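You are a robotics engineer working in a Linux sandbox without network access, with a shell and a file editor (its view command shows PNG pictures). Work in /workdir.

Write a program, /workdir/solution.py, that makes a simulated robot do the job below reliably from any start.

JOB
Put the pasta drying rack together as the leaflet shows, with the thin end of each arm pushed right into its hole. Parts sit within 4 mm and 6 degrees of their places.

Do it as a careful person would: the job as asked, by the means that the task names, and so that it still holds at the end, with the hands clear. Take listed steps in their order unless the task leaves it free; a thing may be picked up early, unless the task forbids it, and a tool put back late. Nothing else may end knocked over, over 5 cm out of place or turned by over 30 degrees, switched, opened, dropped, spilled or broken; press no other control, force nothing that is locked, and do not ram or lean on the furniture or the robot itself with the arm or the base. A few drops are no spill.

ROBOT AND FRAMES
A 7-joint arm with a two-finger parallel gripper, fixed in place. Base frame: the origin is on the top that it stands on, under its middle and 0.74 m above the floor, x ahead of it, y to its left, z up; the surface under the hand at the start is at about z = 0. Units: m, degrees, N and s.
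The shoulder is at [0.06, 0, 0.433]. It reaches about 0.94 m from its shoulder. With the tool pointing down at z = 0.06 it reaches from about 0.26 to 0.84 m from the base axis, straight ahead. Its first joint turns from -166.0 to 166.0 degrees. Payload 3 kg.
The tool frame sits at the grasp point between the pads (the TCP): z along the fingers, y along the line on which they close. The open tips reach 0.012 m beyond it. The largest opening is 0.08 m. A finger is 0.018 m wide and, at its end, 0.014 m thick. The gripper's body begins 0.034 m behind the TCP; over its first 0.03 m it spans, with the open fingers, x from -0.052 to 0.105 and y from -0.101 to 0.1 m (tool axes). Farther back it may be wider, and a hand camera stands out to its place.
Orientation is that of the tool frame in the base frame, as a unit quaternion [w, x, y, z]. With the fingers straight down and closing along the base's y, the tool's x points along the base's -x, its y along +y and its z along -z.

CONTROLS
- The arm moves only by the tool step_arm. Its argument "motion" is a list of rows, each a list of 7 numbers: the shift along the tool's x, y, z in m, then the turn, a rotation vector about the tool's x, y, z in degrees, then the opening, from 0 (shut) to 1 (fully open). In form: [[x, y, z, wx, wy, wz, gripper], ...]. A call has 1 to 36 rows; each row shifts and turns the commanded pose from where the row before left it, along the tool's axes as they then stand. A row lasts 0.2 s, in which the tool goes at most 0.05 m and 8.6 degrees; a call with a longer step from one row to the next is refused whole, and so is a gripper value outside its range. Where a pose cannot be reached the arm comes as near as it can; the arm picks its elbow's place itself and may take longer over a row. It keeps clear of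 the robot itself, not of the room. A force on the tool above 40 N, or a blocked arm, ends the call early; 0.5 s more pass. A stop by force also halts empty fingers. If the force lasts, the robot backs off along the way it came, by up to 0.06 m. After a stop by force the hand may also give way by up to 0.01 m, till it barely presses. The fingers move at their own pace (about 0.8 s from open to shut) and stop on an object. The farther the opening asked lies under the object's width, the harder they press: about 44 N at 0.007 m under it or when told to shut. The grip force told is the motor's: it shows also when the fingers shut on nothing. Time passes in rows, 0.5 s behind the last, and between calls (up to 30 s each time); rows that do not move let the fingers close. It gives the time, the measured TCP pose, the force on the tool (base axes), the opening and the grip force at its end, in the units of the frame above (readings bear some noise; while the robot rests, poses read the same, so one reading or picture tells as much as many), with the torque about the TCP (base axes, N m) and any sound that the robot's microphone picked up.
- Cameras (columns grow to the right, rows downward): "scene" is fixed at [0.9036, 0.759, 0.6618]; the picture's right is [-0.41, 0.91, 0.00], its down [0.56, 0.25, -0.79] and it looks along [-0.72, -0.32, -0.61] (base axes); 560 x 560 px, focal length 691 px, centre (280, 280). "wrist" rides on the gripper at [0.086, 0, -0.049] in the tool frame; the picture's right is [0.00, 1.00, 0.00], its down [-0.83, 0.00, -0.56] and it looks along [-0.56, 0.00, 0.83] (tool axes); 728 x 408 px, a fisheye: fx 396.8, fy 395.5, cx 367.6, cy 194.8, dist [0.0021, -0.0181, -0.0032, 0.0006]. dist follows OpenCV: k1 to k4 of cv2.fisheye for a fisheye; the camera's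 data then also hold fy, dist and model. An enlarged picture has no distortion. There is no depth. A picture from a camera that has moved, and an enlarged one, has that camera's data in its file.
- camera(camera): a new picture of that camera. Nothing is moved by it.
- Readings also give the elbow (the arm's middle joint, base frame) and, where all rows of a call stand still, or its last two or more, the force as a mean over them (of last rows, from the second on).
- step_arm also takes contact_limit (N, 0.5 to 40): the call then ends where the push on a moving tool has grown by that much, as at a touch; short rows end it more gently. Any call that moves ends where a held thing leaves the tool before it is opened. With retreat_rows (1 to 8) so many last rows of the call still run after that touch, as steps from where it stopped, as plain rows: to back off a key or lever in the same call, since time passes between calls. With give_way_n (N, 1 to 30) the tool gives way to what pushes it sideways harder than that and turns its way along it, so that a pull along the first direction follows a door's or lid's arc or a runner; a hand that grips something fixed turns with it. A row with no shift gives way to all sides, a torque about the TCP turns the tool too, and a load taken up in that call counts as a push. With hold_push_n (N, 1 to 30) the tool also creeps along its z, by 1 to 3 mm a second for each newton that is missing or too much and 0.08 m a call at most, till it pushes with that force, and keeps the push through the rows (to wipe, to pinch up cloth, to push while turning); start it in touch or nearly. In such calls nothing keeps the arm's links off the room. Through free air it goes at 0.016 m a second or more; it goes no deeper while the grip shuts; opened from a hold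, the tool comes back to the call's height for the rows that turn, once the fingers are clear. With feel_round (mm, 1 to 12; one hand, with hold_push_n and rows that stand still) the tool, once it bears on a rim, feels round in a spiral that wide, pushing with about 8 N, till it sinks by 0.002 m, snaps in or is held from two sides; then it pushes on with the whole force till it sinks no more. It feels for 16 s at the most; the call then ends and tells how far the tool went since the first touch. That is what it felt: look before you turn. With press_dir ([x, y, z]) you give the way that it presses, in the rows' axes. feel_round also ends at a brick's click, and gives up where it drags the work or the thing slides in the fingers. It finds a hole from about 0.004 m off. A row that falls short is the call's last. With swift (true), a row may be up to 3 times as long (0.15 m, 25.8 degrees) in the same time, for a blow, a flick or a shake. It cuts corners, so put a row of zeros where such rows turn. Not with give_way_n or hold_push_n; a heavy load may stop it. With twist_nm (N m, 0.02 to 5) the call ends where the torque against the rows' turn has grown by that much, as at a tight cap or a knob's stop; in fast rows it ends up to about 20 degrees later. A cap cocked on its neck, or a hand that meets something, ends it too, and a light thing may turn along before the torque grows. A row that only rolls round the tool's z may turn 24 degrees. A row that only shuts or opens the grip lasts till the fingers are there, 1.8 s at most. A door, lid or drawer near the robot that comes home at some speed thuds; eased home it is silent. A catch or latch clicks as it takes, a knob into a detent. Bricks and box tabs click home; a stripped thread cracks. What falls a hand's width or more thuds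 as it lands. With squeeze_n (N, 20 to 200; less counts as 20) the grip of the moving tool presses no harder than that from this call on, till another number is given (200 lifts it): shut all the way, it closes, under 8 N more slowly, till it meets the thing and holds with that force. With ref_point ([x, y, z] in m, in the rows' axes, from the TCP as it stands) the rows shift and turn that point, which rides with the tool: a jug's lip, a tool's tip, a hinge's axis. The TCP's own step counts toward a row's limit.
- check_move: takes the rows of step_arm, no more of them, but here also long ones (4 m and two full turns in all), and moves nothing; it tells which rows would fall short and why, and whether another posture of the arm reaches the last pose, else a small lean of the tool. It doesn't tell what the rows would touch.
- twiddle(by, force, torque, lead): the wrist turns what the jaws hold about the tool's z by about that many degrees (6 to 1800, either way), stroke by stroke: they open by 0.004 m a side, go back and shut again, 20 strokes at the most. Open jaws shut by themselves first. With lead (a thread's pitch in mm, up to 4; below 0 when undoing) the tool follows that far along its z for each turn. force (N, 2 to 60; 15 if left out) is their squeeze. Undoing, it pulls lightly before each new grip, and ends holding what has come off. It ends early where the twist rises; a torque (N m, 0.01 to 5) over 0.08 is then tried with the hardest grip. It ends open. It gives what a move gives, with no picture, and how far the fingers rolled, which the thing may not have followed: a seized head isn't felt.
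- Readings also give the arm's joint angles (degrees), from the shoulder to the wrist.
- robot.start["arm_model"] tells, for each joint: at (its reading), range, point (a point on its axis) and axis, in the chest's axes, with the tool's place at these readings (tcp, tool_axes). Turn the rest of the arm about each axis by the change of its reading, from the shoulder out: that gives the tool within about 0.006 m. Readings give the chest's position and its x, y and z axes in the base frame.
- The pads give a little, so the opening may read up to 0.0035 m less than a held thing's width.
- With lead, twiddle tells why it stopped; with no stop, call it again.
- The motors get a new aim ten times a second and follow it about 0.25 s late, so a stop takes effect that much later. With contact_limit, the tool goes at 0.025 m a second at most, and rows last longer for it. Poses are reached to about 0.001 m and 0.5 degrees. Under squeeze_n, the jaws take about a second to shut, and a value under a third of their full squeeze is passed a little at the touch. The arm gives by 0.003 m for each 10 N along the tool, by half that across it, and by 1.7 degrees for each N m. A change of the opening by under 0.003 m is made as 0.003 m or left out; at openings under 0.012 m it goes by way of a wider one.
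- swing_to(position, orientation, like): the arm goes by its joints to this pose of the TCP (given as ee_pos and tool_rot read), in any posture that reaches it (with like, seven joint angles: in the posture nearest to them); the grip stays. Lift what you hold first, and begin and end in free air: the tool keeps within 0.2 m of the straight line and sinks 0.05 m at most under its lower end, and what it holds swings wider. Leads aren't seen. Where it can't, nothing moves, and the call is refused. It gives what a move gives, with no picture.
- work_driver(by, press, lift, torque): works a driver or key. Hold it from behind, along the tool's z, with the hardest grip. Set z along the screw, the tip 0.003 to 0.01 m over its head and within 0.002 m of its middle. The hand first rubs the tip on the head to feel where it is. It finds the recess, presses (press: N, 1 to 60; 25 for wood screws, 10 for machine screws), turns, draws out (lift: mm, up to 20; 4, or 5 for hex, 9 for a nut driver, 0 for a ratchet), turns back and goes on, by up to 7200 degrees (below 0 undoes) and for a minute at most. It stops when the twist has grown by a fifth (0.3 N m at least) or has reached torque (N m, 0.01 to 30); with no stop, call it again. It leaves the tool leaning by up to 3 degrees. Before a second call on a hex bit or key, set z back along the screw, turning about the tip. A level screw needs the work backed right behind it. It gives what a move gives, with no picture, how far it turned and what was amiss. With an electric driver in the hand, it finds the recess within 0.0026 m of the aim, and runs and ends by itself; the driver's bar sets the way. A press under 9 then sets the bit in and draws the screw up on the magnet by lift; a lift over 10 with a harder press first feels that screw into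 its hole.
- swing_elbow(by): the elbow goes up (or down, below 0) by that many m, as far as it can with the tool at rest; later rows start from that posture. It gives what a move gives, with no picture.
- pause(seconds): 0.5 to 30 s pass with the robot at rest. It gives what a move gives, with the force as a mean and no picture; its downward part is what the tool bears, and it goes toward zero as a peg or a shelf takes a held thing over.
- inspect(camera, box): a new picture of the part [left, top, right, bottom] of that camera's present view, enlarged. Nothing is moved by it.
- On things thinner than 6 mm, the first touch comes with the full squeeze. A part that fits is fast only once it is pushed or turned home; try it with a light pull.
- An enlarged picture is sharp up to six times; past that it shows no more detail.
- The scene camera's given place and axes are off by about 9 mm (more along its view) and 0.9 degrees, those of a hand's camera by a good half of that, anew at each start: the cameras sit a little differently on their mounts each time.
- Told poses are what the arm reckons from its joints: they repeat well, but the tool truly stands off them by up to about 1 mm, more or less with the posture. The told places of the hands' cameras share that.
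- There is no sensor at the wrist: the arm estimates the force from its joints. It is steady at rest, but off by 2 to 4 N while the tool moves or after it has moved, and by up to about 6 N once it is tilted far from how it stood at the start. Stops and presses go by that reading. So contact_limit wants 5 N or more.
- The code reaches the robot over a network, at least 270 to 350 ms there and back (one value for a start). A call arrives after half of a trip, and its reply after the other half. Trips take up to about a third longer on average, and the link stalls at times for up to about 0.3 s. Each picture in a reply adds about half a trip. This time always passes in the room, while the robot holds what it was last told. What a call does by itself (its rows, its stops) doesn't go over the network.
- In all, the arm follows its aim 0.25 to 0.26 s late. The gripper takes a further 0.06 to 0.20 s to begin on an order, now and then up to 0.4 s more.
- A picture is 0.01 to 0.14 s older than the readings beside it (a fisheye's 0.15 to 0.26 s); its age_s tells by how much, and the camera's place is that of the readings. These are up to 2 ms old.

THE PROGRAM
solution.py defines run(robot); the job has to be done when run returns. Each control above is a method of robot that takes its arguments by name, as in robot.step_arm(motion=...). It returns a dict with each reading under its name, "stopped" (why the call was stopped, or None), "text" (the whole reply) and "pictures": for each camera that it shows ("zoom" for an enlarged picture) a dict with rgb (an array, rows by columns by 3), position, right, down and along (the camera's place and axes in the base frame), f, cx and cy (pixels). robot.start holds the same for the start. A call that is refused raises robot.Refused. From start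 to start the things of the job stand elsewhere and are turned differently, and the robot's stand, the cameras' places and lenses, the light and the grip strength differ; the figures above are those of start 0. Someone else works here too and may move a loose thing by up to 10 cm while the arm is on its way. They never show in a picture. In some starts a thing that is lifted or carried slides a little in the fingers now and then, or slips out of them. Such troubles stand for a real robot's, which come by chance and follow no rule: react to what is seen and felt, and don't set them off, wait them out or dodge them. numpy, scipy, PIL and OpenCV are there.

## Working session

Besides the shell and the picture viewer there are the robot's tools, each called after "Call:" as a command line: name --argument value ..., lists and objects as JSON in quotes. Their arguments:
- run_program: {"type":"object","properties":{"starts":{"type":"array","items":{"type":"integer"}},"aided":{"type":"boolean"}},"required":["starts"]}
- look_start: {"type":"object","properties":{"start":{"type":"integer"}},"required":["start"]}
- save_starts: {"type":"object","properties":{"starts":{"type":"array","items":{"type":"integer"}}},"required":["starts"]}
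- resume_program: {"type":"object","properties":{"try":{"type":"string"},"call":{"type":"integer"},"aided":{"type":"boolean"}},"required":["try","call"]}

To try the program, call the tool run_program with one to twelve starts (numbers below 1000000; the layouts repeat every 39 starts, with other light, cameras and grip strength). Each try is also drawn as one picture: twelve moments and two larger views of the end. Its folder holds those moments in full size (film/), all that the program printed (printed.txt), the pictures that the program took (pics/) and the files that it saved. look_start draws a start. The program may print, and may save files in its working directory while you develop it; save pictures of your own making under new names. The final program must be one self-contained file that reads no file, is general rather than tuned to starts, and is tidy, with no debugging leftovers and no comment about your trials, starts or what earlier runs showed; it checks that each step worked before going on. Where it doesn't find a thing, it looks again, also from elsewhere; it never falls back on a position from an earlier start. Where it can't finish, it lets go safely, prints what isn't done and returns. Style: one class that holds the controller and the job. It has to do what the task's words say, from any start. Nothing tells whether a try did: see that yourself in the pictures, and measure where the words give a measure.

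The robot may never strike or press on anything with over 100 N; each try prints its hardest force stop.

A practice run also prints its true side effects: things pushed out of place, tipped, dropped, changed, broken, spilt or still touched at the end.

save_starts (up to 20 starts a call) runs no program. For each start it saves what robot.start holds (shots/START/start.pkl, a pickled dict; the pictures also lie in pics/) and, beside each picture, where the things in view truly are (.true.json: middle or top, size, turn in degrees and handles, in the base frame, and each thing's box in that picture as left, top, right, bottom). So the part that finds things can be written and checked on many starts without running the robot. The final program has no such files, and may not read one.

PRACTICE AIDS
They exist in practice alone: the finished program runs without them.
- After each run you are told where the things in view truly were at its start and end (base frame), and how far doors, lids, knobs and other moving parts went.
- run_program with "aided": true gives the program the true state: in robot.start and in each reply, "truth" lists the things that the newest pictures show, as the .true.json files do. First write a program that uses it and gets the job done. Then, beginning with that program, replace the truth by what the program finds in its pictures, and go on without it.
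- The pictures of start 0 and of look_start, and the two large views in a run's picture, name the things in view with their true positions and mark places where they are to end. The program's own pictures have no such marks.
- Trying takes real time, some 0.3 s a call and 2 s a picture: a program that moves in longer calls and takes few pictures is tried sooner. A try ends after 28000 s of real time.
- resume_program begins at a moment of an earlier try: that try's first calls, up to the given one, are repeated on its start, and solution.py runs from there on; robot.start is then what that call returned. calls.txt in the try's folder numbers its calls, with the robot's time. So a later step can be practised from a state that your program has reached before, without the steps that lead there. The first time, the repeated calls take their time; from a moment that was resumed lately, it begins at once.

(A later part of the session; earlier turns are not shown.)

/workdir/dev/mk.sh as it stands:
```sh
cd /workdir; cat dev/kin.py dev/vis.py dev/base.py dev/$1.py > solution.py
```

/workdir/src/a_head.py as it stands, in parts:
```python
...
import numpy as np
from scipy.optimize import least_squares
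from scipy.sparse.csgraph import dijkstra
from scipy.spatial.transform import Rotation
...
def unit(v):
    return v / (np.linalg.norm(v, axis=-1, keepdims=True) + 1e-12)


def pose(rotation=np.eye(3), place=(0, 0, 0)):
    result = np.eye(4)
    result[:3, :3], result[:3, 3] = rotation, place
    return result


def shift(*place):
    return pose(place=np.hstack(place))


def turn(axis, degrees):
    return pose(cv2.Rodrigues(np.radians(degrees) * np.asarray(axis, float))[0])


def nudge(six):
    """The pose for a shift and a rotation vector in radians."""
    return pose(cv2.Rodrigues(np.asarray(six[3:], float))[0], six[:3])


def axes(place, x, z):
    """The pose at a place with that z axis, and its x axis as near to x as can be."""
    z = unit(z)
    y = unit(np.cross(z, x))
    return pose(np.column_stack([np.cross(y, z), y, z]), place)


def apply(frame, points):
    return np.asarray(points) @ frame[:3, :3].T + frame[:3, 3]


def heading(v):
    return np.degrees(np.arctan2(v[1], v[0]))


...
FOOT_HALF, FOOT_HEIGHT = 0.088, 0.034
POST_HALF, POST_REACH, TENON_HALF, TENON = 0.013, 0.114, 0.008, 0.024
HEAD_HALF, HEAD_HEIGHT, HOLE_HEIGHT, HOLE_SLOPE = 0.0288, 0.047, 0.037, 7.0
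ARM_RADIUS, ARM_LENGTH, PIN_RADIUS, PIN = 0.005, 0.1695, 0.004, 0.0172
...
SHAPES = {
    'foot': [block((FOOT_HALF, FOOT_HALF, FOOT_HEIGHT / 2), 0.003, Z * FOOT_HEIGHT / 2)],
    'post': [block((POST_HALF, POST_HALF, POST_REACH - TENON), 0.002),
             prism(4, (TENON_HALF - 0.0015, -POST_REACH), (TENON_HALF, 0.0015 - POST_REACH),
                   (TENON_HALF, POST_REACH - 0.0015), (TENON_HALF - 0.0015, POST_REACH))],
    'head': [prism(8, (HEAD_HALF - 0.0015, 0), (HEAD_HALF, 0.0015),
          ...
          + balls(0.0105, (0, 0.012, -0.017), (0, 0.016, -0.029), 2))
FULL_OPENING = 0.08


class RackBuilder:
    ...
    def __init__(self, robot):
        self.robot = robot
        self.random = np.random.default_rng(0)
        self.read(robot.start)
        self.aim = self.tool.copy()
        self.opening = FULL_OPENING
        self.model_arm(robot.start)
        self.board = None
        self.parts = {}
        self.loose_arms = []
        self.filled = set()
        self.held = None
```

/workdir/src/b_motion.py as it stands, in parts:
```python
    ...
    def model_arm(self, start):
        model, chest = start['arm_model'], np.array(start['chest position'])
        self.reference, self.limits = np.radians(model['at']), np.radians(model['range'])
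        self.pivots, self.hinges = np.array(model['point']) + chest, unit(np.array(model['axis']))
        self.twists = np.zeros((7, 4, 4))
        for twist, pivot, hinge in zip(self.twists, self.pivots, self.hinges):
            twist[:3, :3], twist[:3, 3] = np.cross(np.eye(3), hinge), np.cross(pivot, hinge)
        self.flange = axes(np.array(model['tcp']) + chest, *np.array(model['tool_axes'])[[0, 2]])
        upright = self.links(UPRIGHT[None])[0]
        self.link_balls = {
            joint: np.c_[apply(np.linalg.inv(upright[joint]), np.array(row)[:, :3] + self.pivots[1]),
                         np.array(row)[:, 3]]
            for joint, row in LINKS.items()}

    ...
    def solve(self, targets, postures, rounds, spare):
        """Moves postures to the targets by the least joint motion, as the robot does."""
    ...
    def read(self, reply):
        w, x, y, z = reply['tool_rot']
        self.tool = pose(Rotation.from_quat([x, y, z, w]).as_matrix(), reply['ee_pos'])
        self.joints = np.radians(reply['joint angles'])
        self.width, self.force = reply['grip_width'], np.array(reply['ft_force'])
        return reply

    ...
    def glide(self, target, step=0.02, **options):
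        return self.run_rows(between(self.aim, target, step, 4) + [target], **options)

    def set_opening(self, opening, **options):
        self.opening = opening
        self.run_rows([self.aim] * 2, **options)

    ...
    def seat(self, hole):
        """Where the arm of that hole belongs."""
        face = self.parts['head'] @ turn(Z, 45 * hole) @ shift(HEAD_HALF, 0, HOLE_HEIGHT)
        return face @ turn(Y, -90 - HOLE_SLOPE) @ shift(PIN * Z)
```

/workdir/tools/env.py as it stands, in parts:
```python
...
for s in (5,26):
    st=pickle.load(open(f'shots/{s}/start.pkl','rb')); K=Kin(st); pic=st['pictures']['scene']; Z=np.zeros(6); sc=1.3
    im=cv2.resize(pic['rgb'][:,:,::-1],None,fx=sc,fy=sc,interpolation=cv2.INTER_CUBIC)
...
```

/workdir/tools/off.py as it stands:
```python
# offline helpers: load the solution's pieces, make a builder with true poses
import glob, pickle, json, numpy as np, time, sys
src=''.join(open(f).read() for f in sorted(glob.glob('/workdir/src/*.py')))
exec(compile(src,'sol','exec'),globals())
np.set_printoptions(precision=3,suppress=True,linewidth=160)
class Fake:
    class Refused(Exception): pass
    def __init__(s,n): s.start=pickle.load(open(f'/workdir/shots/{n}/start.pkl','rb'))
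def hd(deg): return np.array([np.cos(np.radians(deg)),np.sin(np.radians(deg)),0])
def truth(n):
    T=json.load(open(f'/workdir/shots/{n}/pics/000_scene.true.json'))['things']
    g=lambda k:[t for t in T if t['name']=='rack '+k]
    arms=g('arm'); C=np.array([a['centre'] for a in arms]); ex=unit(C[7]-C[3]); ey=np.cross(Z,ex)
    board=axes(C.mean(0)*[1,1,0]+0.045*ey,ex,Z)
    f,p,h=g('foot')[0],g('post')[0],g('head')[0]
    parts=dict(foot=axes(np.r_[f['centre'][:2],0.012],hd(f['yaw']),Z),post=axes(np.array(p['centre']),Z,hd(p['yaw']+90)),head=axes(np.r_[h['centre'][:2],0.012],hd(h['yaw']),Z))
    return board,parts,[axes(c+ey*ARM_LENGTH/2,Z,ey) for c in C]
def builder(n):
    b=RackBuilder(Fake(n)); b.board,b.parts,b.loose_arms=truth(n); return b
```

```bash
cd /workdir; cat > src/c_vision.py <<'E'

    # ---- Pictures ----

    def keep(self, picture):
        """Adds the told camera pose, the hand's state and a smoothed copy to a picture."""
        frame = pose(np.column_stack([picture[key] for key in ('right', 'down', 'along')]), picture['position'])
        smooth = cv2.GaussianBlur(picture['rgb'].astype(np.float32), (0, 0), 0.8)
        return dict(picture, frame=frame, smooth=smooth, width=self.width, mounted=True)

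    def picture(self):
        return self.keep(self.robot.camera(camera='wrist')['pictures']['wrist'])

    def zoom(self, points, border=0.008):
        """An enlarged wrist picture of the part of the view that shows these points."""
        seen = apply(np.linalg.inv(self.tool @ self.wrist @ self.mount), points)
        pixels = self.project(self.lens, seen)
        size = np.array(self.lens['rgb'].shape[1::-1])
        reach = np.ptp(np.clip(pixels, 0, size), axis=0).max() / 2 + border * self.lens['f'] / seen[:, 2].mean()
        reach = np.clip(reach, 40, size[1] / 2)
        middle = np.clip((pixels.min(0) + pixels.max(0)) / 2, reach, size - reach)
        box = np.r_[middle - reach, middle + reach].round().astype(int).tolist()
        return self.keep(self.robot.inspect(camera='wrist', box=box)['pictures']['zoom'])

    def eye(self, picture):
        """Where the camera truly stood."""
        return picture['frame'] @ self.mount if picture['mounted'] else picture['frame']

    def hand_in(self, picture):
        return picture['frame'] @ np.linalg.inv(self.wrist)

    @staticmethod
    def project(picture, points):
        """Pixels of points given in the camera's frame."""
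        flat = points[..., :2] / np.maximum(points[..., 2:], 1e-4)
        if 'dist' in picture:
            radius = np.linalg.norm(flat, axis=-1, keepdims=True) + 1e-9
            angle = np.arctan(radius)
            flat = flat * angle * np.polyval([*picture['dist'][::-1], 1], angle ** 2) / radius
        return flat * [picture['f'], picture.get('fy', picture['f'])] + [picture['cx'] - 0.5, picture['cy'] - 0.5]

    def in_sight(self, picture, points, boxes=()):
        """Which points lie in the picture with neither the hand nor one of the boxes before them."""
        eye = self.eye(picture)
        seen = apply(np.linalg.inv(eye), points)
        pixels = self.project(picture, seen)
        clear = (seen[:, 2] > 0.015) & ((pixels > 3) & (pixels < np.array(picture['rgb'].shape[1::-1]) - 4)).all(1)
        boxes = list(boxes)
        if picture['mounted']:
            for side, (y, z, half) in itertools.product((-1, 1), FINGER_BOXES):
                frame = self.hand_in(picture) @ shift(0, side * (picture['width'] / 2 + y), z)
                boxes.append((frame, half, 0.0015))
        for frame, half, padding in boxes:
            back = np.linalg.inv(frame)
            origin = apply(back, eye[:3, 3])
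            rays = apply(back, points) - origin + 1e-12
            hits = (np.array([-1, 1])[:, None, None] * (np.array(half) + padding) - origin) / rays
            enter, leave = hits.min(0).max(1), hits.max(0).min(1)
            clear &= (enter > leave) | (enter > 1) | (leave < 0)
        return clear

    # ---- Measuring parts by their outlines ----

    def outline(self, picture, kind, place):
        """Points along a part's outline, in its own frame, and the outward normals in the picture."""
        view = np.linalg.inv(self.eye(picture)) @ place
        pieces = [apply(view, corners) for corners in SHAPES[kind]]
        flats = [np.float32(piece[:, :2] / np.maximum(piece[:, 2:], 0.002)) for piece in pieces]
        hulls = [cv2.convexHull(flat, returnPoints=False).ravel() for flat in flats]
        points, normals = [], []
        for k, (piece, hull) in enumerate(zip(pieces, hulls)):
            first, along = piece[hull], piece[np.roll(hull, -1)] - piece[hull]
            lengths = np.linalg.norm(self.project(picture, first + along) - self.project(picture, first), axis=1)
            ends = np.r_[0, np.cumsum(np.minimum(lengths, 3000) + 1e-6)]
            side, share = np.divmod(np.interp(np.arange(2, ends[-1], 5), ends, np.arange(len(ends))), 1)
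            side = side.astype(int)
            on = first[side] + share[:, None] * along[side]
            tangent = unit(self.project(picture, on + 1e-4 * unit(along[side])) - self.project(picture, on))
            outer = np.ones(len(on), bool)
            for other in set(range(len(pieces))) - {k}:
                rim = flats[other][hulls[other]]
                out = unit((np.roll(rim, -1, 0) - rim)[:, ::-1] * [1, -1])
                outer &= (((on[:, :2] / on[:, 2:])[:, None] - rim) * out).sum(2).max(1) > 2 / picture['f']
            points.append(on[outer])
            normals.append(tangent[outer, ::-1] * [1, -1])
        return apply(np.linalg.inv(view), np.vstack(points)), np.vstack(normals)

    @staticmethod
    def edges(picture, pixels, normals, reach):
        """How far along each normal the best edge lies, in pixels, and whether there is one."""
        steps = np.arange(-reach - 1.5, reach + 1.6, 0.5)
        profile = 0
        for aside in (-1.5, 0, 1.5):
            spots = np.float32(pixels[:, None] + steps[:, None] * normals[:, None]
                               + aside * normals[:, None, ::-1] * [1, -1])
            profile += cv2.remap(picture['smooth'], spots[..., 0], spots[..., 1], cv2.INTER_CUBIC,
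                                 borderMode=cv2.BORDER_REPLICATE) / 3
        change, steps = profile[:, 2:] - profile[:, :-2], steps[1:-1]
        strength = np.sqrt((change ** 2).sum(2) + 2 * (change[..., 0] - change[..., 2]) ** 2)
        left, here, right = strength[:, :-2], strength[:, 1:-1], strength[:, 2:]
        score = here * ((here >= left) & (here > right)) * np.exp(-0.5 * (steps[1:-1] / reach) ** 2)
        best = np.arange(len(pixels)), score.argmax(1)
        bend = np.minimum(left[best] - 2 * here[best] + right[best], -1e-6)
        return steps[1:-1][best[1]] + 0.25 * (left[best] - right[best]) / bend, score[best] > 4

    def fit(self, things, pictures, reach, boxes=(), calibrate=False):
        """Lays the outlines of things on the edges in the pictures.

        Each thing is (kind, guessed pose, spread), the spread being how far the guess may be
        off along and about its own axes (m, degrees). With calibrate, the wrist camera's seat
        is fitted too. Returns for each thing its pose and the share of its outline on edges.
        """
        spreads = np.array([spread for _, _, spread in things] + [MOUNT_SPREAD], float)
        spreads[:, 3:] = np.radians(spreads[:, 3:])
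        spreads = spreads.ravel() * np.repeat([1] * len(things) + [calibrate], 6)
        moves, mount = np.zeros((len(things) + 1, 6)), self.mount
        for reach in [*np.geomspace(reach, 0.0006, 2 + int(np.log2(reach / 0.0004))), 0.0004, 0.0004]:
            rows, misses, support = [], [], np.zeros((len(things), 2))
            for (k, (kind, guess, _)), picture in itertools.product(enumerate(things), pictures):
                place = guess @ nudge(moves[k])
                points, normals = self.outline(picture, kind, place)
                shown = self.in_sight(picture, apply(place, points), boxes)
                if shown.sum() < 5:
                    continue
                view = np.linalg.inv(self.eye(picture)) @ place
                points, normals, seen = points[shown], normals[shown], apply(view, points[shown])
                pixels = self.project(picture, seen)
                window = max(2.0, reach * picture['f'] / np.median(np.linalg.norm(seen, axis=1)))
                miss, found = self.edges(picture, pixels, normals, window)
                support[k] += (found & (np.abs(miss) < window / 2)).sum(), len(miss)
                slope = np.column_stack([((self.project(picture, seen + 1e-6 * way) - pixels) * normals).sum(1) / 1e-6
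                                         for way in np.eye(3)])
                own = slope @ view[:3, :3]
                row = np.zeros((len(miss), len(moves), 6))
                row[:, k] = np.c_[own, np.cross(points, own)]
                row[:, -1] = -np.c_[slope, np.cross(seen, slope)] * picture['mounted']
                rows.append(row[found].reshape(-1, len(spreads)) * spreads / (window / 4))
                misses.append(miss[found] / (window / 4))
            if not rows:
                break
            rows, misses = np.vstack(rows), np.concatenate(misses)
            so_far, step = moves.ravel() / np.maximum(spreads, 1e-12), np.zeros(len(spreads))
            for softness in (4, 2, 1, 1, 1, 1):
                weighted = rows.T * 0.15 / (1 + ((rows @ step - misses) / softness) ** 2)
                step = np.linalg.solve(weighted @ rows + np.eye(len(step)), weighted @ misses - so_far)
            moves += (step * spreads).reshape(-1, 6)
            self.mount = mount @ nudge(moves[-1])
        return [(guess @ nudge(move), hits / max(count, 30))
                for (_, guess, _), move, (hits, count) in zip(things, moves, support)]
E
python3 - <<'E'
s=open('/workdir/src/a_head.py').read()
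s=s.replace("from scipy.optimize import least_squares\n","")
s=s.replace("FULL_OPENING = 0.08\n","""FINGER_BOXES = [(0.007, 0.002, (0.0095, 0.007, 0.01)), (0.014, -0.022, (0.0105, 0.013, 0.016))]
FULL_OPENING = 0.08
MOUNT_SPREAD = (0.006, 0.006, 0.009, 0.6, 0.6, 0.6)
""")
s=s.replace("        self.board = None\n","""        self.lens = self.keep(robot.start['pictures']['wrist'])
        self.wrist = np.linalg.inv(self.tool) @ self.lens['frame']
        self.mount = np.eye(4)
        self.board = None
""")
open('/workdir/src/a_head.py','w').write(s)
E
cat > tools/hole.py <<'E'
exec(open('tools/off.py').read())
b=builder(9); L=[b.keep(p) for p in pickle.load(open('runs/006_start9/log.pkl','rb'))]
for p in L: p['width']=0.08
FLAT=(0.005,0.005,0.0003,0.05,0.05,3); LY=(0.0003,0.005,0.005,3,0.05,0.05)
t=time.time()
r=b.fit([('foot',b.parts['foot'],FLAT),('post',b.parts['post'],LY),('head',b.parts['head'],FLAT)]+[('arm',a,(0.0005,0.005,0.005,3,0.1,0)) for a in b.loose_arms],[L[i] for i in (0,2,4,6,8,10,12,13,14,15,16,17,18,19,20,21,22)],0.006,calibrate=True)
print(time.time()-t,b.mount[:3,3]*1e3,Rotation.from_matrix(b.mount[:3,:3]).as_rotvec(degrees=True))
for p,s in r: print(p[:3,3]*1e3,round(heading(p[:3,0] if abs(p[2,2])>.5 else p[:3,2]),2),round(s,2))
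pickle.dump((b.mount,[p for p,_ in r]),open('out/cal9.pkl','wb'))
ims=[]
for i,h in ((19,None),(20,None)):
    (H,s),=b.fit([('head',r[2][0],(0.002,0.002,0.002,0.3,0.3,2))],[L[i]],0.002); print(H[:3,3]*1e3,s)
    v=np.linalg.inv(H)@b.eye(L[i]); k0=int(round(heading(v[:3,3])/45))
    for k in (k0-1,k0,k0+1):
        U,V=np.meshgrid(np.arange(-130,130)*1e-4,0.05-np.arange(260)*1e-4)
        P=apply(np.linalg.inv(b.eye(L[i]))@H@turn(Z,45*k),np.stack([U*0+HEAD_HALF,U,V],-1)); uv=np.float32(b.project(L[i],P))
        im=cv2.remap(L[i]['rgb'][:,:,::-1],uv[...,0],uv[...,1],cv2.INTER_CUBIC); im=np.clip(im*1.8,0,255).astype(np.uint8)
        im[::50,::3]=(0,255,0); im[::3,30::50]=(0,255,0); ims.append(im)
cv2.imwrite('out/a.png',np.hstack(ims))
E
python3 tools/hole.py
```

```text
3.0059406757354736 [ -1.898  -1.405 -10.173] [ 0.176 -0.023 -0.055]
[ 560.593 -217.267   12.091] -44.83 0.92
[549.223  12.459  25.402] 135.28 0.98
[ 765.908 -214.044   12.613] -47.76 0.78
[521.645 -51.804  29.069] 45.1 0.97
[489.793 -20.077  28.961] 45.09 0.98
[457.897  11.721  28.845] 45.06 0.98
[426.057  43.623  28.851] 45.08 0.96
[ 726.99  -255.314   29.977] 45.41 0.92
[ 759.164 -288.198   29.111] 45.1 0.83
[ 789.771 -319.043   29.021] 49.89 0.32
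[ 833.381 -358.568   29.227] 45.27 0.37
[ 765.306 -214.096   13.182] 1.0
[ 765.546 -214.174   12.906] 0.9578544061302682
```

View /workdir/out/a.png

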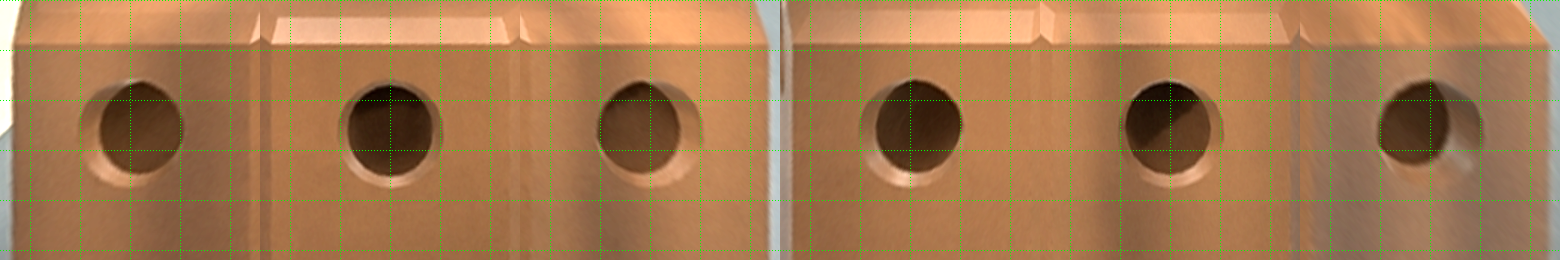

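```bash
cd /workdir; sed -i 's/HEAD_HALF, HEAD_HEIGHT, HOLE_HEIGHT, HOLE_SLOPE = 0.0288, 0.047, 0.037, 7.0/HEAD_HALF, HEAD_HEIGHT, HOLE_HEIGHT, HOLE_SLOPE = 0.029, 0.047, 0.0368, 7.0/' src/a_head.py
python3 - <<'E'
import pickle,numpy as np
m,P=pickle.load(open('/workdir/out/cal9.pkl','rb'))
exec(open('/workdir/tools/off.py').read())
board,parts,arms=truth(9)
open('/workdir/dev/cal9.py','w').write('M9=np.array(%r)\nP9=np.array(%r)\nB9=np.array(%r)\nA9=np.array(%r)\n'%(m.tolist(),np.array(P).tolist(),board.tolist(),np.array(arms).tolist()))
E
cat > dev/x.py <<'E'

import pickle, time
np.set_printoptions(precision=2,suppress=True,linewidth=160)
class Dev(RackBuilder):
    def __init__(s,robot,state=None):
        s.log=[]; s.loud=False
        if state is None: super().__init__(robot)
        else:
            s.__dict__.update(state); s.robot=robot; s.random=np.random.default_rng(0); s.read(robot.start); s.model_arm(s.first)
        s.calls=0
    def keep(s,p):
        p=super().keep(p); s.log.append({k:v for k,v in p.items() if k!='smooth'}); return p
    def read(s,r):
        s.reply=r; r=super().read(r)
        if s.loud or r['stopped']: print('   t',r['time'],'z %.1f'%(s.tool[2,3]*1e3),'off',(s.tool[:3,3]-s.want[:3,3])*1e3 if s.loud else '','F',s.force,'w',s.width,(r['stopped'] or '')[:60],r['text'].split('time:')[0].strip()[:200],[l for l in r['text'].splitlines() if 'sound' in l or 'hear' in l] or '')
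        return r
    def run_rows(s,poses,**k): s.want=poses[-1]; return super().run_rows(poses,**k)
    def tr(s,*names):
        r=s.robot.camera(camera='scene')
        for n in names: print(n,[(t['centre'],t['yaw'],t['tilt']) for t in r['truth'] if t['name']=='rack '+n and(n!='arm' or t['centre'][2]>0.04 or t['centre'][2]<0.025)])
        s.log.append(dict(r['pictures']['scene']))
    def szoom(s,P,size):
        c=s.first['pictures']['scene']
        v=np.array(P)-c['position']; z=v@c['along']; u=v@c['right']/z*c['f']+c['cx']+14; w=v@c['down']/z*c['f']+c['cy']; h=size/2/z*c['f']
        u=np.clip(u,h,560-h); w=np.clip(w,h,560-h)
        s.log.append(dict(s.robot.inspect(camera='scene',box=[float(x) for x in(u-h,w-h,u+h,w+h)])['pictures']['zoom']))
    def save(s):
        pickle.dump(s.log,open('log.pkl','wb'))
        pickle.dump({k:v for k,v in s.__dict__.items() if k not in('robot','log','random','reply')},open('state.pkl','wb'))
def six(a,b):
    d=np.linalg.inv(a)@b; return np.r_[d[:3,3]*1e3,Rotation.from_matrix(d[:3,:3]).as_rotvec(degrees=True)]
def dev9(robot):
    b=Dev(robot); b.first=robot.start; b.mount=M9; b.board=B9; b.parts=dict(foot=P9[0],post=P9[1],head=P9[2]); b.loose_arms=list(P9[3:7])+list(A9[4:]); return b
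E
cat > dev/e5.py <<'E'
def run(robot):
    b=dev9(robot); inv=np.linalg.inv
    post=b.parts['post']; foot=b.parts['foot']
    G=[]
    for e in(1,-1):
        d=e*post[:3,2]
        for L,t in((0.135,24),):
            G.append(axes(post[:3,3]-d*(L-POST_REACH),d,-Z)@turn(Y,t)@shift(0,0,-0.003))
    b.set_opening(0.044)
    k=b.go([[shift(0.06*Z)@g,g] for g in G],[0]*len(G),least=-0.002); g=G[k]; print('grasp',k,np.degrees(b.joints))
    b.loud=True
    b.glide(shift(0.015*Z)@g); b.glide(g,0.005,contact_limit=8); b.set_opening(0)
    b.opening=0; b.held=('post',inv(b.tool)@axes(post[:3,3],Z,g[:3,0]*[1,1,0])); del b.parts['post']
    b.glide(shift(0.06*Z)@g); b.loud=False
    seats=[foot@shift(0,0,FOOT_HEIGHT+0.09)@turn(Z,90*k)@turn(X,180) for k in range(4)]
    T=[s@inv(b.held[1]) for s in seats]
    k=b.go([[shift(0.06*Z)@t,shift(0.02*Z)@t,t] for t in T],[0]*4,opening=0.026); print('seat',k,np.degrees(b.joints)); seat=seats[k]
    b.glide(shift(0.035*Z)@T[k])
    pic=b.zoom(apply(b.tool@b.held[1],[[0,0,-0.02],[0,0,0.07]]),0.02); hand=b.hand_in(pic)
    (p,s),=b.fit([('post',hand@b.held[1],(0.003,0.002,0,1,3,0.3))],[pic],0.003); print('in hand',six(hand@b.held[1],p),s)
    b.held=('post',inv(hand)@p); t=seat@inv(b.held[1]); b.loud=True
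    tip=lambda:(inv(seat)@b.tool@b.held[1]@shift(0,0,POST_REACH))[:3,3]*1e3-[0,0,114]
    for dz in(0.028,0.024,0.02,0.016,0.01,0.004,0,-0.003,-0.006):
        ok=b.glide(shift(dz*Z)@t,0.002,contact_limit=10); print(dz,'tip',tip())
        if dz==0.028: b.szoom(foot[:3,3]+Z*0.04,0.08)
        if not ok: break
    b.szoom(foot[:3,3]+Z*0.04,0.08); b.tr('post','foot')
    b.save()
E
echo 'cd /workdir; cat src/*.py dev/cal9.py dev/x.py dev/$1.py > solution.py' > dev/mk.sh; sh dev/mk.sh e5
```

```text
(no output)
```

Call:
run_program --starts '[9]' --aided true

```text
start 9: the program ran to its end; ended at 35 s after 22 calls; force stops 0; side effects: dr post is still touched; picture: runs/009_start9/film.png
truly, at the start (base frame, m): rack foot middle [0.561, -0.217, 0.029], turned -45.0 degrees; rack post middle [0.55, 0.013, 0.025], turned 44.0 degrees; rack head middle [0.767, -0.214, 0.036], turned -48.0 degrees; rack arm middle [0.462, -0.112, 0.029], turned -135.0 degrees; rack arm middle [0.43, -0.08, 0.029], turned -135.0 degrees; rack arm middle [0.398, -0.048, 0.029], turned -135.0 degrees; rack arm middle [0.366, -0.017, 0.029], turned -135.0 degrees; rack arm middle [0.668, -0.316, 0.029], turned -135.0 degrees; rack arm middle [0.7, -0.348, 0.029], turned -135.0 degrees; rack arm middle [0.732, -0.379, 0.029], turned -135.0 degrees; rack arm middle [0.764, -0.411, 0.029], turned -135.0 degrees; drying rack board middle [0.597, -0.181, 0.014], turned -45.0 degrees; drying rack leaflet middle [0.65, 0.162, 0.133], turned -47.0 degrees
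truly, at the end (base frame, m): rack foot middle [0.561, -0.217, 0.029], turned -45.0 degrees; rack post middle [0.561, -0.217, 0.136], turned 45.0 degrees; rack head middle [0.767, -0.214, 0.036], turned -48.0 degrees; rack arm middle [0.462, -0.112, 0.029], turned -135.0 degrees; rack arm middle [0.43, -0.08, 0.029], turned -135.0 degrees; rack arm middle [0.398, -0.048, 0.029], turned -135.0 degrees; rack arm middle [0.366, -0.017, 0.029], turned -135.0 degrees; rack arm middle [0.668, -0.316, 0.029], turned -135.0 degrees; rack arm middle [0.7, -0.348, 0.029], turned -135.0 degrees; rack arm middle [0.732, -0.379, 0.029], turned -135.0 degrees; rack arm middle [0.764, -0.411, 0.029], turned -135.0 degrees; drying rack board middle [0.597, -0.181, 0.014], turned -45.0 degrees; green t-shirt middle [0.901, -0.076, 0.032], its own corners (two of the hem, then the upper outer ends) [[0.848, -0.135, 0.001], [0.893, -0.078, 0.001], [1.005, -0.111, 0.001], [0.808, -0.061, 0.001]], the middle of its top edge [0.976, -0.033, 0.005], 21% lying open; drying rack leaflet middle [0.65, 0.162, 0.133], turned -47.0 degrees
grasp 0 [-10.8  38.5   6.6 118.6  16.3  43.   26. ]
   t 5.7 z 43.3 off [0.19 0.07 0.2 ] F [-1.2  0.1  1.1] w 0.0441   
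   t 7.4 z 28.2 off [-0.31  0.27  0.1 ] F [-1.8  0.8  1.6] w 0.0441   
   t 9.0 z 28.4 off [-0.31  0.27  0.3 ] F [-1.2  0.   1.8] w 0.0255   
   t 10.7 z 88.1 off [-0.11 -0.03 -0.  ] F [-0.7  0.5 -0.4] w 0.0255   
seat 3 [ -32.9   27.5   -7.7  125.6   84.5   69.6 -150.5]
in hand [-0.11 -0.08  0.   -0.26  0.06 -0.  ] 0.9857142857142858
   t 20.9 z 186.0 off [0.19 0.27 0.11] F [-1.9  1.3 -2.2] w 0.0255   
0.028 tip [  0.22   0.86 -28.1 ]
   t 22.9 z 182.0 off [-0.01 -0.03  0.11] F [-1.8  0.6 -1.8] w 0.0255   
0.024 tip [  0.57   0.8  -24.1 ]
   t 24.4 z 177.6 off [ 0.59 -0.03 -0.29] F [-1.5  0.7 -2.4] w 0.0255   
0.02 tip [ -0.35   0.01 -19.71]
   t 25.8 z 174.2 off [0.49 0.07 0.31] F [-1.1  0.3 -2.5] w 0.0255   
0.016 tip [ -0.35   0.16 -16.31]
   t 27.5 z 168.4 off [ 0.39 -0.03  0.51] F [-1.3  0.5 -2.6] w 0.0255   
0.01 tip [ -0.21   0.17 -10.51]
   t 29.1 z 162.7 off [0.59 0.07 0.81] F [-2.2  0.6 -3. ] w 0.0255   
0.004 tip [-0.39  0.02 -4.81]
   t 30.6 z 158.8 off [0.69 0.07 0.91] F [-1.2  0.3 -3.3] w 0.0255   
0 tip [-0.49  0.04 -0.91]
   t 32.0 z 157.9 off [ 0.79 -0.33  3.01] F [-3.1  1.2  2.1] w 0.0255   
-0.003 tip [-0.42  0.03 -0.01]
   t 33.5 z 157.9 off [ 0.89 -0.63  6.01] F [-4.2  3.6  9.7] w 0.0255   
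-0.006 tip [-0.71 -0.18 -0.02]
post [([0.561, -0.217, 0.136], 45.0, 0)]
foot [([0.561, -0.217, 0.029], -45.0, 0)]
```

```bash
cd /workdir; ls; ls dev tools src runs; cat src/a_head.py
```

```text
dev
out
pics
runs
shots
solution.py
src
start0
tools
dev:
base.py
cal9.py
e1.py
e2.py
e3.py
e4.py
e5.py
kin.py
mk.sh
vis.py
x.py

runs:
003_start9
004_start9
005_start9
006_start9
007_start9
008_start9
009_start9

src:
a_head.py
b_motion.py
c_vision.py

tools:
cal1.py
env.py
feas.py
hand.py
hole.py
ih.py
k1.py
leaf.py
lg.py
m.py
mont.py
off.py
ov.py
summ.py
"""Puts the pasta drying rack together in the leaflet's order.

The post goes into the foot, the head onto the post, then come the four arms
that run square to the foot's sides and last the four diagonal ones.

Poses are 4 x 4 matrices in the base frame unless they are named otherwise.
Lengths are in m, joint angles in radians and all other angles in degrees.
"""
import itertools

import cv2
import numpy as np
from scipy.sparse.csgraph import dijkstra
from scipy.spatial.transform import Rotation

X, Y, Z = np.eye(3)


def unit(v):
    return v / (np.linalg.norm(v, axis=-1, keepdims=True) + 1e-12)


def pose(rotation=np.eye(3), place=(0, 0, 0)):
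    result = np.eye(4)
    result[:3, :3], result[:3, 3] = rotation, place
    return result


def shift(*place):
    return pose(place=np.hstack(place))


def turn(axis, degrees):
    return pose(cv2.Rodrigues(np.radians(degrees) * np.asarray(axis, float))[0])


def nudge(six):
    """The pose for a shift and a rotation vector in radians."""
    return pose(cv2.Rodrigues(np.asarray(six[3:], float))[0], six[:3])


def axes(place, x, z):
    """The pose at a place with that z axis, and its x axis as near to x as can be."""
    z = unit(z)
    y = unit(np.cross(z, x))
    return pose(np.column_stack([np.cross(y, z), y, z]), place)


def apply(frame, points):
    return np.asarray(points) @ frame[:3, :3].T + frame[:3, 3]


def heading(v):
    return np.degrees(np.arctan2(v[1], v[0]))


def gap(a, b):
    """Distance and angle between two poses."""
    angle = Rotation.from_matrix(a[:3, :3].T @ b[:3, :3]).magnitude()
    return np.linalg.norm(a[:3, 3] - b[:3, 3]), np.degrees(angle)


def between(a, b, step, degrees):
    """Evenly spaced poses on the straight way from a to b, without a."""
    distance, angle = gap(a, b)
    count = int(max(1, np.ceil(distance / step - 1e-6), np.ceil(angle / degrees - 1e-6)))
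    spin = Rotation.from_matrix(a[:3, :3].T @ b[:3, :3]).as_rotvec()
    return [pose(a[:3, :3] @ cv2.Rodrigues(spin * t)[0], a[:3, 3] + t * (b[:3, 3] - a[:3, 3]))
            for t in np.arange(1, count + 1) / count]


def prism(sides, *levels):
    """Corners of a convex body round z, from (distance of its faces, height) pairs."""
    a = 2 * np.pi * (np.arange(sides) + 0.5) / sides
    ring = np.column_stack([np.cos(a), np.sin(a), 0 * a]) / np.cos(np.pi / sides)
    return np.vstack([radius * ring + height * Z for radius, height in levels])


def block(half, radius, middle=(0, 0, 0)):
    """Corners of a box with rounded edges."""
    signs = np.array(list(itertools.product((-1, 1), repeat=3)))
    ways = unit(np.array([w for w in itertools.product(range(3), repeat=3) if max(w) == 2], float))
    return (signs[:, None] * (np.array(half) - radius + radius * ways)).reshape(-1, 3) + middle


def balls(radius, first, last=None, count=1):
    """A row of spheres, as x, y, z, radius."""
    return [(*p, radius) for p in np.linspace(first, first if last is None else last, count)]


# The kit. The foot's and the head's frames lie in their undersides, the post's in
# its middle and an arm's in its thin tip; z runs along the post, and toward that tip.
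BOARD_HALF, BOARD_TOP = (0.33, 0.15), 0.012
SLOTS = [side * (0.145 + 0.045 * k) for side in (-1, 1) for k in range(4)]
SLOT_Y, SLOT_Z, RAILS_Y = -0.045, 0.029, (-0.09, 0.0)
FOOT_HALF, FOOT_HEIGHT = 0.088, 0.034
POST_HALF, POST_REACH, TENON_HALF, TENON = 0.013, 0.114, 0.008, 0.024
HEAD_HALF, HEAD_HEIGHT, HOLE_HEIGHT, HOLE_SLOPE = 0.029, 0.047, 0.0368, 7.0
ARM_RADIUS, ARM_LENGTH, PIN_RADIUS, PIN = 0.005, 0.1695, 0.004, 0.0172

# Each part as convex pieces, for finding its outline in a picture.
SHAPES = {
    'foot': [block((FOOT_HALF, FOOT_HALF, FOOT_HEIGHT / 2), 0.003, Z * FOOT_HEIGHT / 2)],
    'post': [block((POST_HALF, POST_HALF, POST_REACH - TENON), 0.002),
             prism(4, (TENON_HALF - 0.0015, -POST_REACH), (TENON_HALF, 0.0015 - POST_REACH),
                   (TENON_HALF, POST_REACH - 0.0015), (TENON_HALF - 0.0015, POST_REACH))],
    'head': [prism(8, (HEAD_HALF - 0.0015, 0), (HEAD_HALF, 0.0015),
                   (HEAD_HALF, HEAD_HEIGHT - 0.0015), (HEAD_HALF - 0.0015, HEAD_HEIGHT))],
    'arm': [prism(24, (ARM_RADIUS - 0.001, -ARM_LENGTH), (ARM_RADIUS, 0.001 - ARM_LENGTH),
                  (ARM_RADIUS, -PIN)),
            prism(24, (PIN_RADIUS, -PIN), (PIN_RADIUS, -0.0012), (PIN_RADIUS - 0.0012, 0))],
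}

# Each part as boxes (frame, half sizes, padding) where it is in the way, and as spheres when held.
BOXES = {
    'foot': [(shift(Z * FOOT_HEIGHT / 2), (FOOT_HALF, FOOT_HALF, FOOT_HEIGHT / 2), 0)],
    'post': [(np.eye(4), (POST_HALF, POST_HALF, POST_REACH), 0)],
    'head': [(shift(Z * HEAD_HEIGHT / 2) @ turn(Z, 45 * k), (HEAD_HALF, 0.012, HEAD_HEIGHT / 2), 0)
             for k in range(4)],
    'arm': [(shift(-Z * ARM_LENGTH / 2), (0, 0, ARM_LENGTH / 2 - 0.003), ARM_RADIUS)],
}
LOADS = {
    'post': balls(0.018, -0.1 * Z, 0.1 * Z, 11),
    'head': balls(0.034, 0.021 * Z, 0.026 * Z, 2),
    'arm': balls(0.006, -0.165 * Z, -0.005 * Z, 21),
}

# The robot as spheres: the links by the joint that carries them, measured from the
# shoulder with the arm straight up, and the hand in the tool frame.
UPRIGHT = np.radians([0, 0, 0, 0, 0, 180, 0])
LINKS = {
    2: balls(0.065, (0, 0, 0.12), (0, 0, 0.22), 3) + balls(0.06, (0.08, 0.055, 0.316)),
    3: balls(0.06, (0.08, -0.055, 0.316), (0.08, 0, 0.316), 2)
    + balls(0.06, (0.05, -0.03, 0.37), (0, 0, 0.43), 2),
    4: balls(0.058, (0, 0, 0.47), (0, 0.03, 0.53), 3) + balls(0.036, (0, 0.075, 0.56), (0, 0.092, 0.65), 4)
    + balls(0.053, (0, 0.08, 0.7), (0, 0.03, 0.7), 3),
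    5: balls(0.053, (0, -0.005, 0.7), (0.088, 0, 0.7), 4) + balls(0.048, (0.088, 0, 0.738), (0.088, 0, 0.67), 3),
}
HAND = (balls(0.046, (0, 0, -0.155), (0, 0, -0.135), 2)
        + balls(0.028, (-0.018, -0.066, -0.133), (0.018, -0.066, -0.133), 2)
        + balls(0.014, (0, 0.06, -0.125), (0, 0.1, -0.12), 3)
        + balls(0.027, (0, -0.078, -0.092), (0, 0.078, -0.092), 6)
        + balls(0.025, (0, -0.08, -0.068), (0, 0.08, -0.068), 7)
        + balls(0.013, (-0.007, -0.089, -0.049), (-0.007, 0.089, -0.049), 12)
        + balls(0.013, (0.007, -0.089, -0.049), (0.007, 0.089, -0.049), 12)
        + balls(0.021, (-0.04, 0, -0.061), (-0.04, 0, -0.076), 2)
        + balls(0.013, (0.04, 0, -0.092), (0.075, 0, -0.078), 3) + balls(0.022, (0.097, 0, -0.067)))
FINGER = ([(x, y, z, 0.0045) for x in (-0.005, 0.005) for y in (0.004, 0.01) for z in (0.0075, 0, -0.007)]
          + balls(0.0105, (0, 0.012, -0.017), (0, 0.016, -0.029), 2))
FINGER_BOXES = [(0.007, 0.002, (0.0095, 0.007, 0.01)), (0.014, -0.022, (0.0105, 0.013, 0.016))]
FULL_OPENING = 0.08
MOUNT_SPREAD = (0.006, 0.006, 0.009, 0.6, 0.6, 0.6)


class RackBuilder:
    """Drives the robot through the job."""

    def __init__(self, robot):
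        self.robot = robot
        self.random = np.random.default_rng(0)
        self.read(robot.start)
        self.aim = self.tool.copy()
        self.opening = FULL_OPENING
        self.model_arm(robot.start)
        self.lens = self.keep(robot.start['pictures']['wrist'])
        self.wrist = np.linalg.inv(self.tool) @ self.lens['frame']
        self.mount = np.eye(4)
        self.board = None
        self.parts = {}
        self.loose_arms = []
        self.filled = set()
        self.held = None
```

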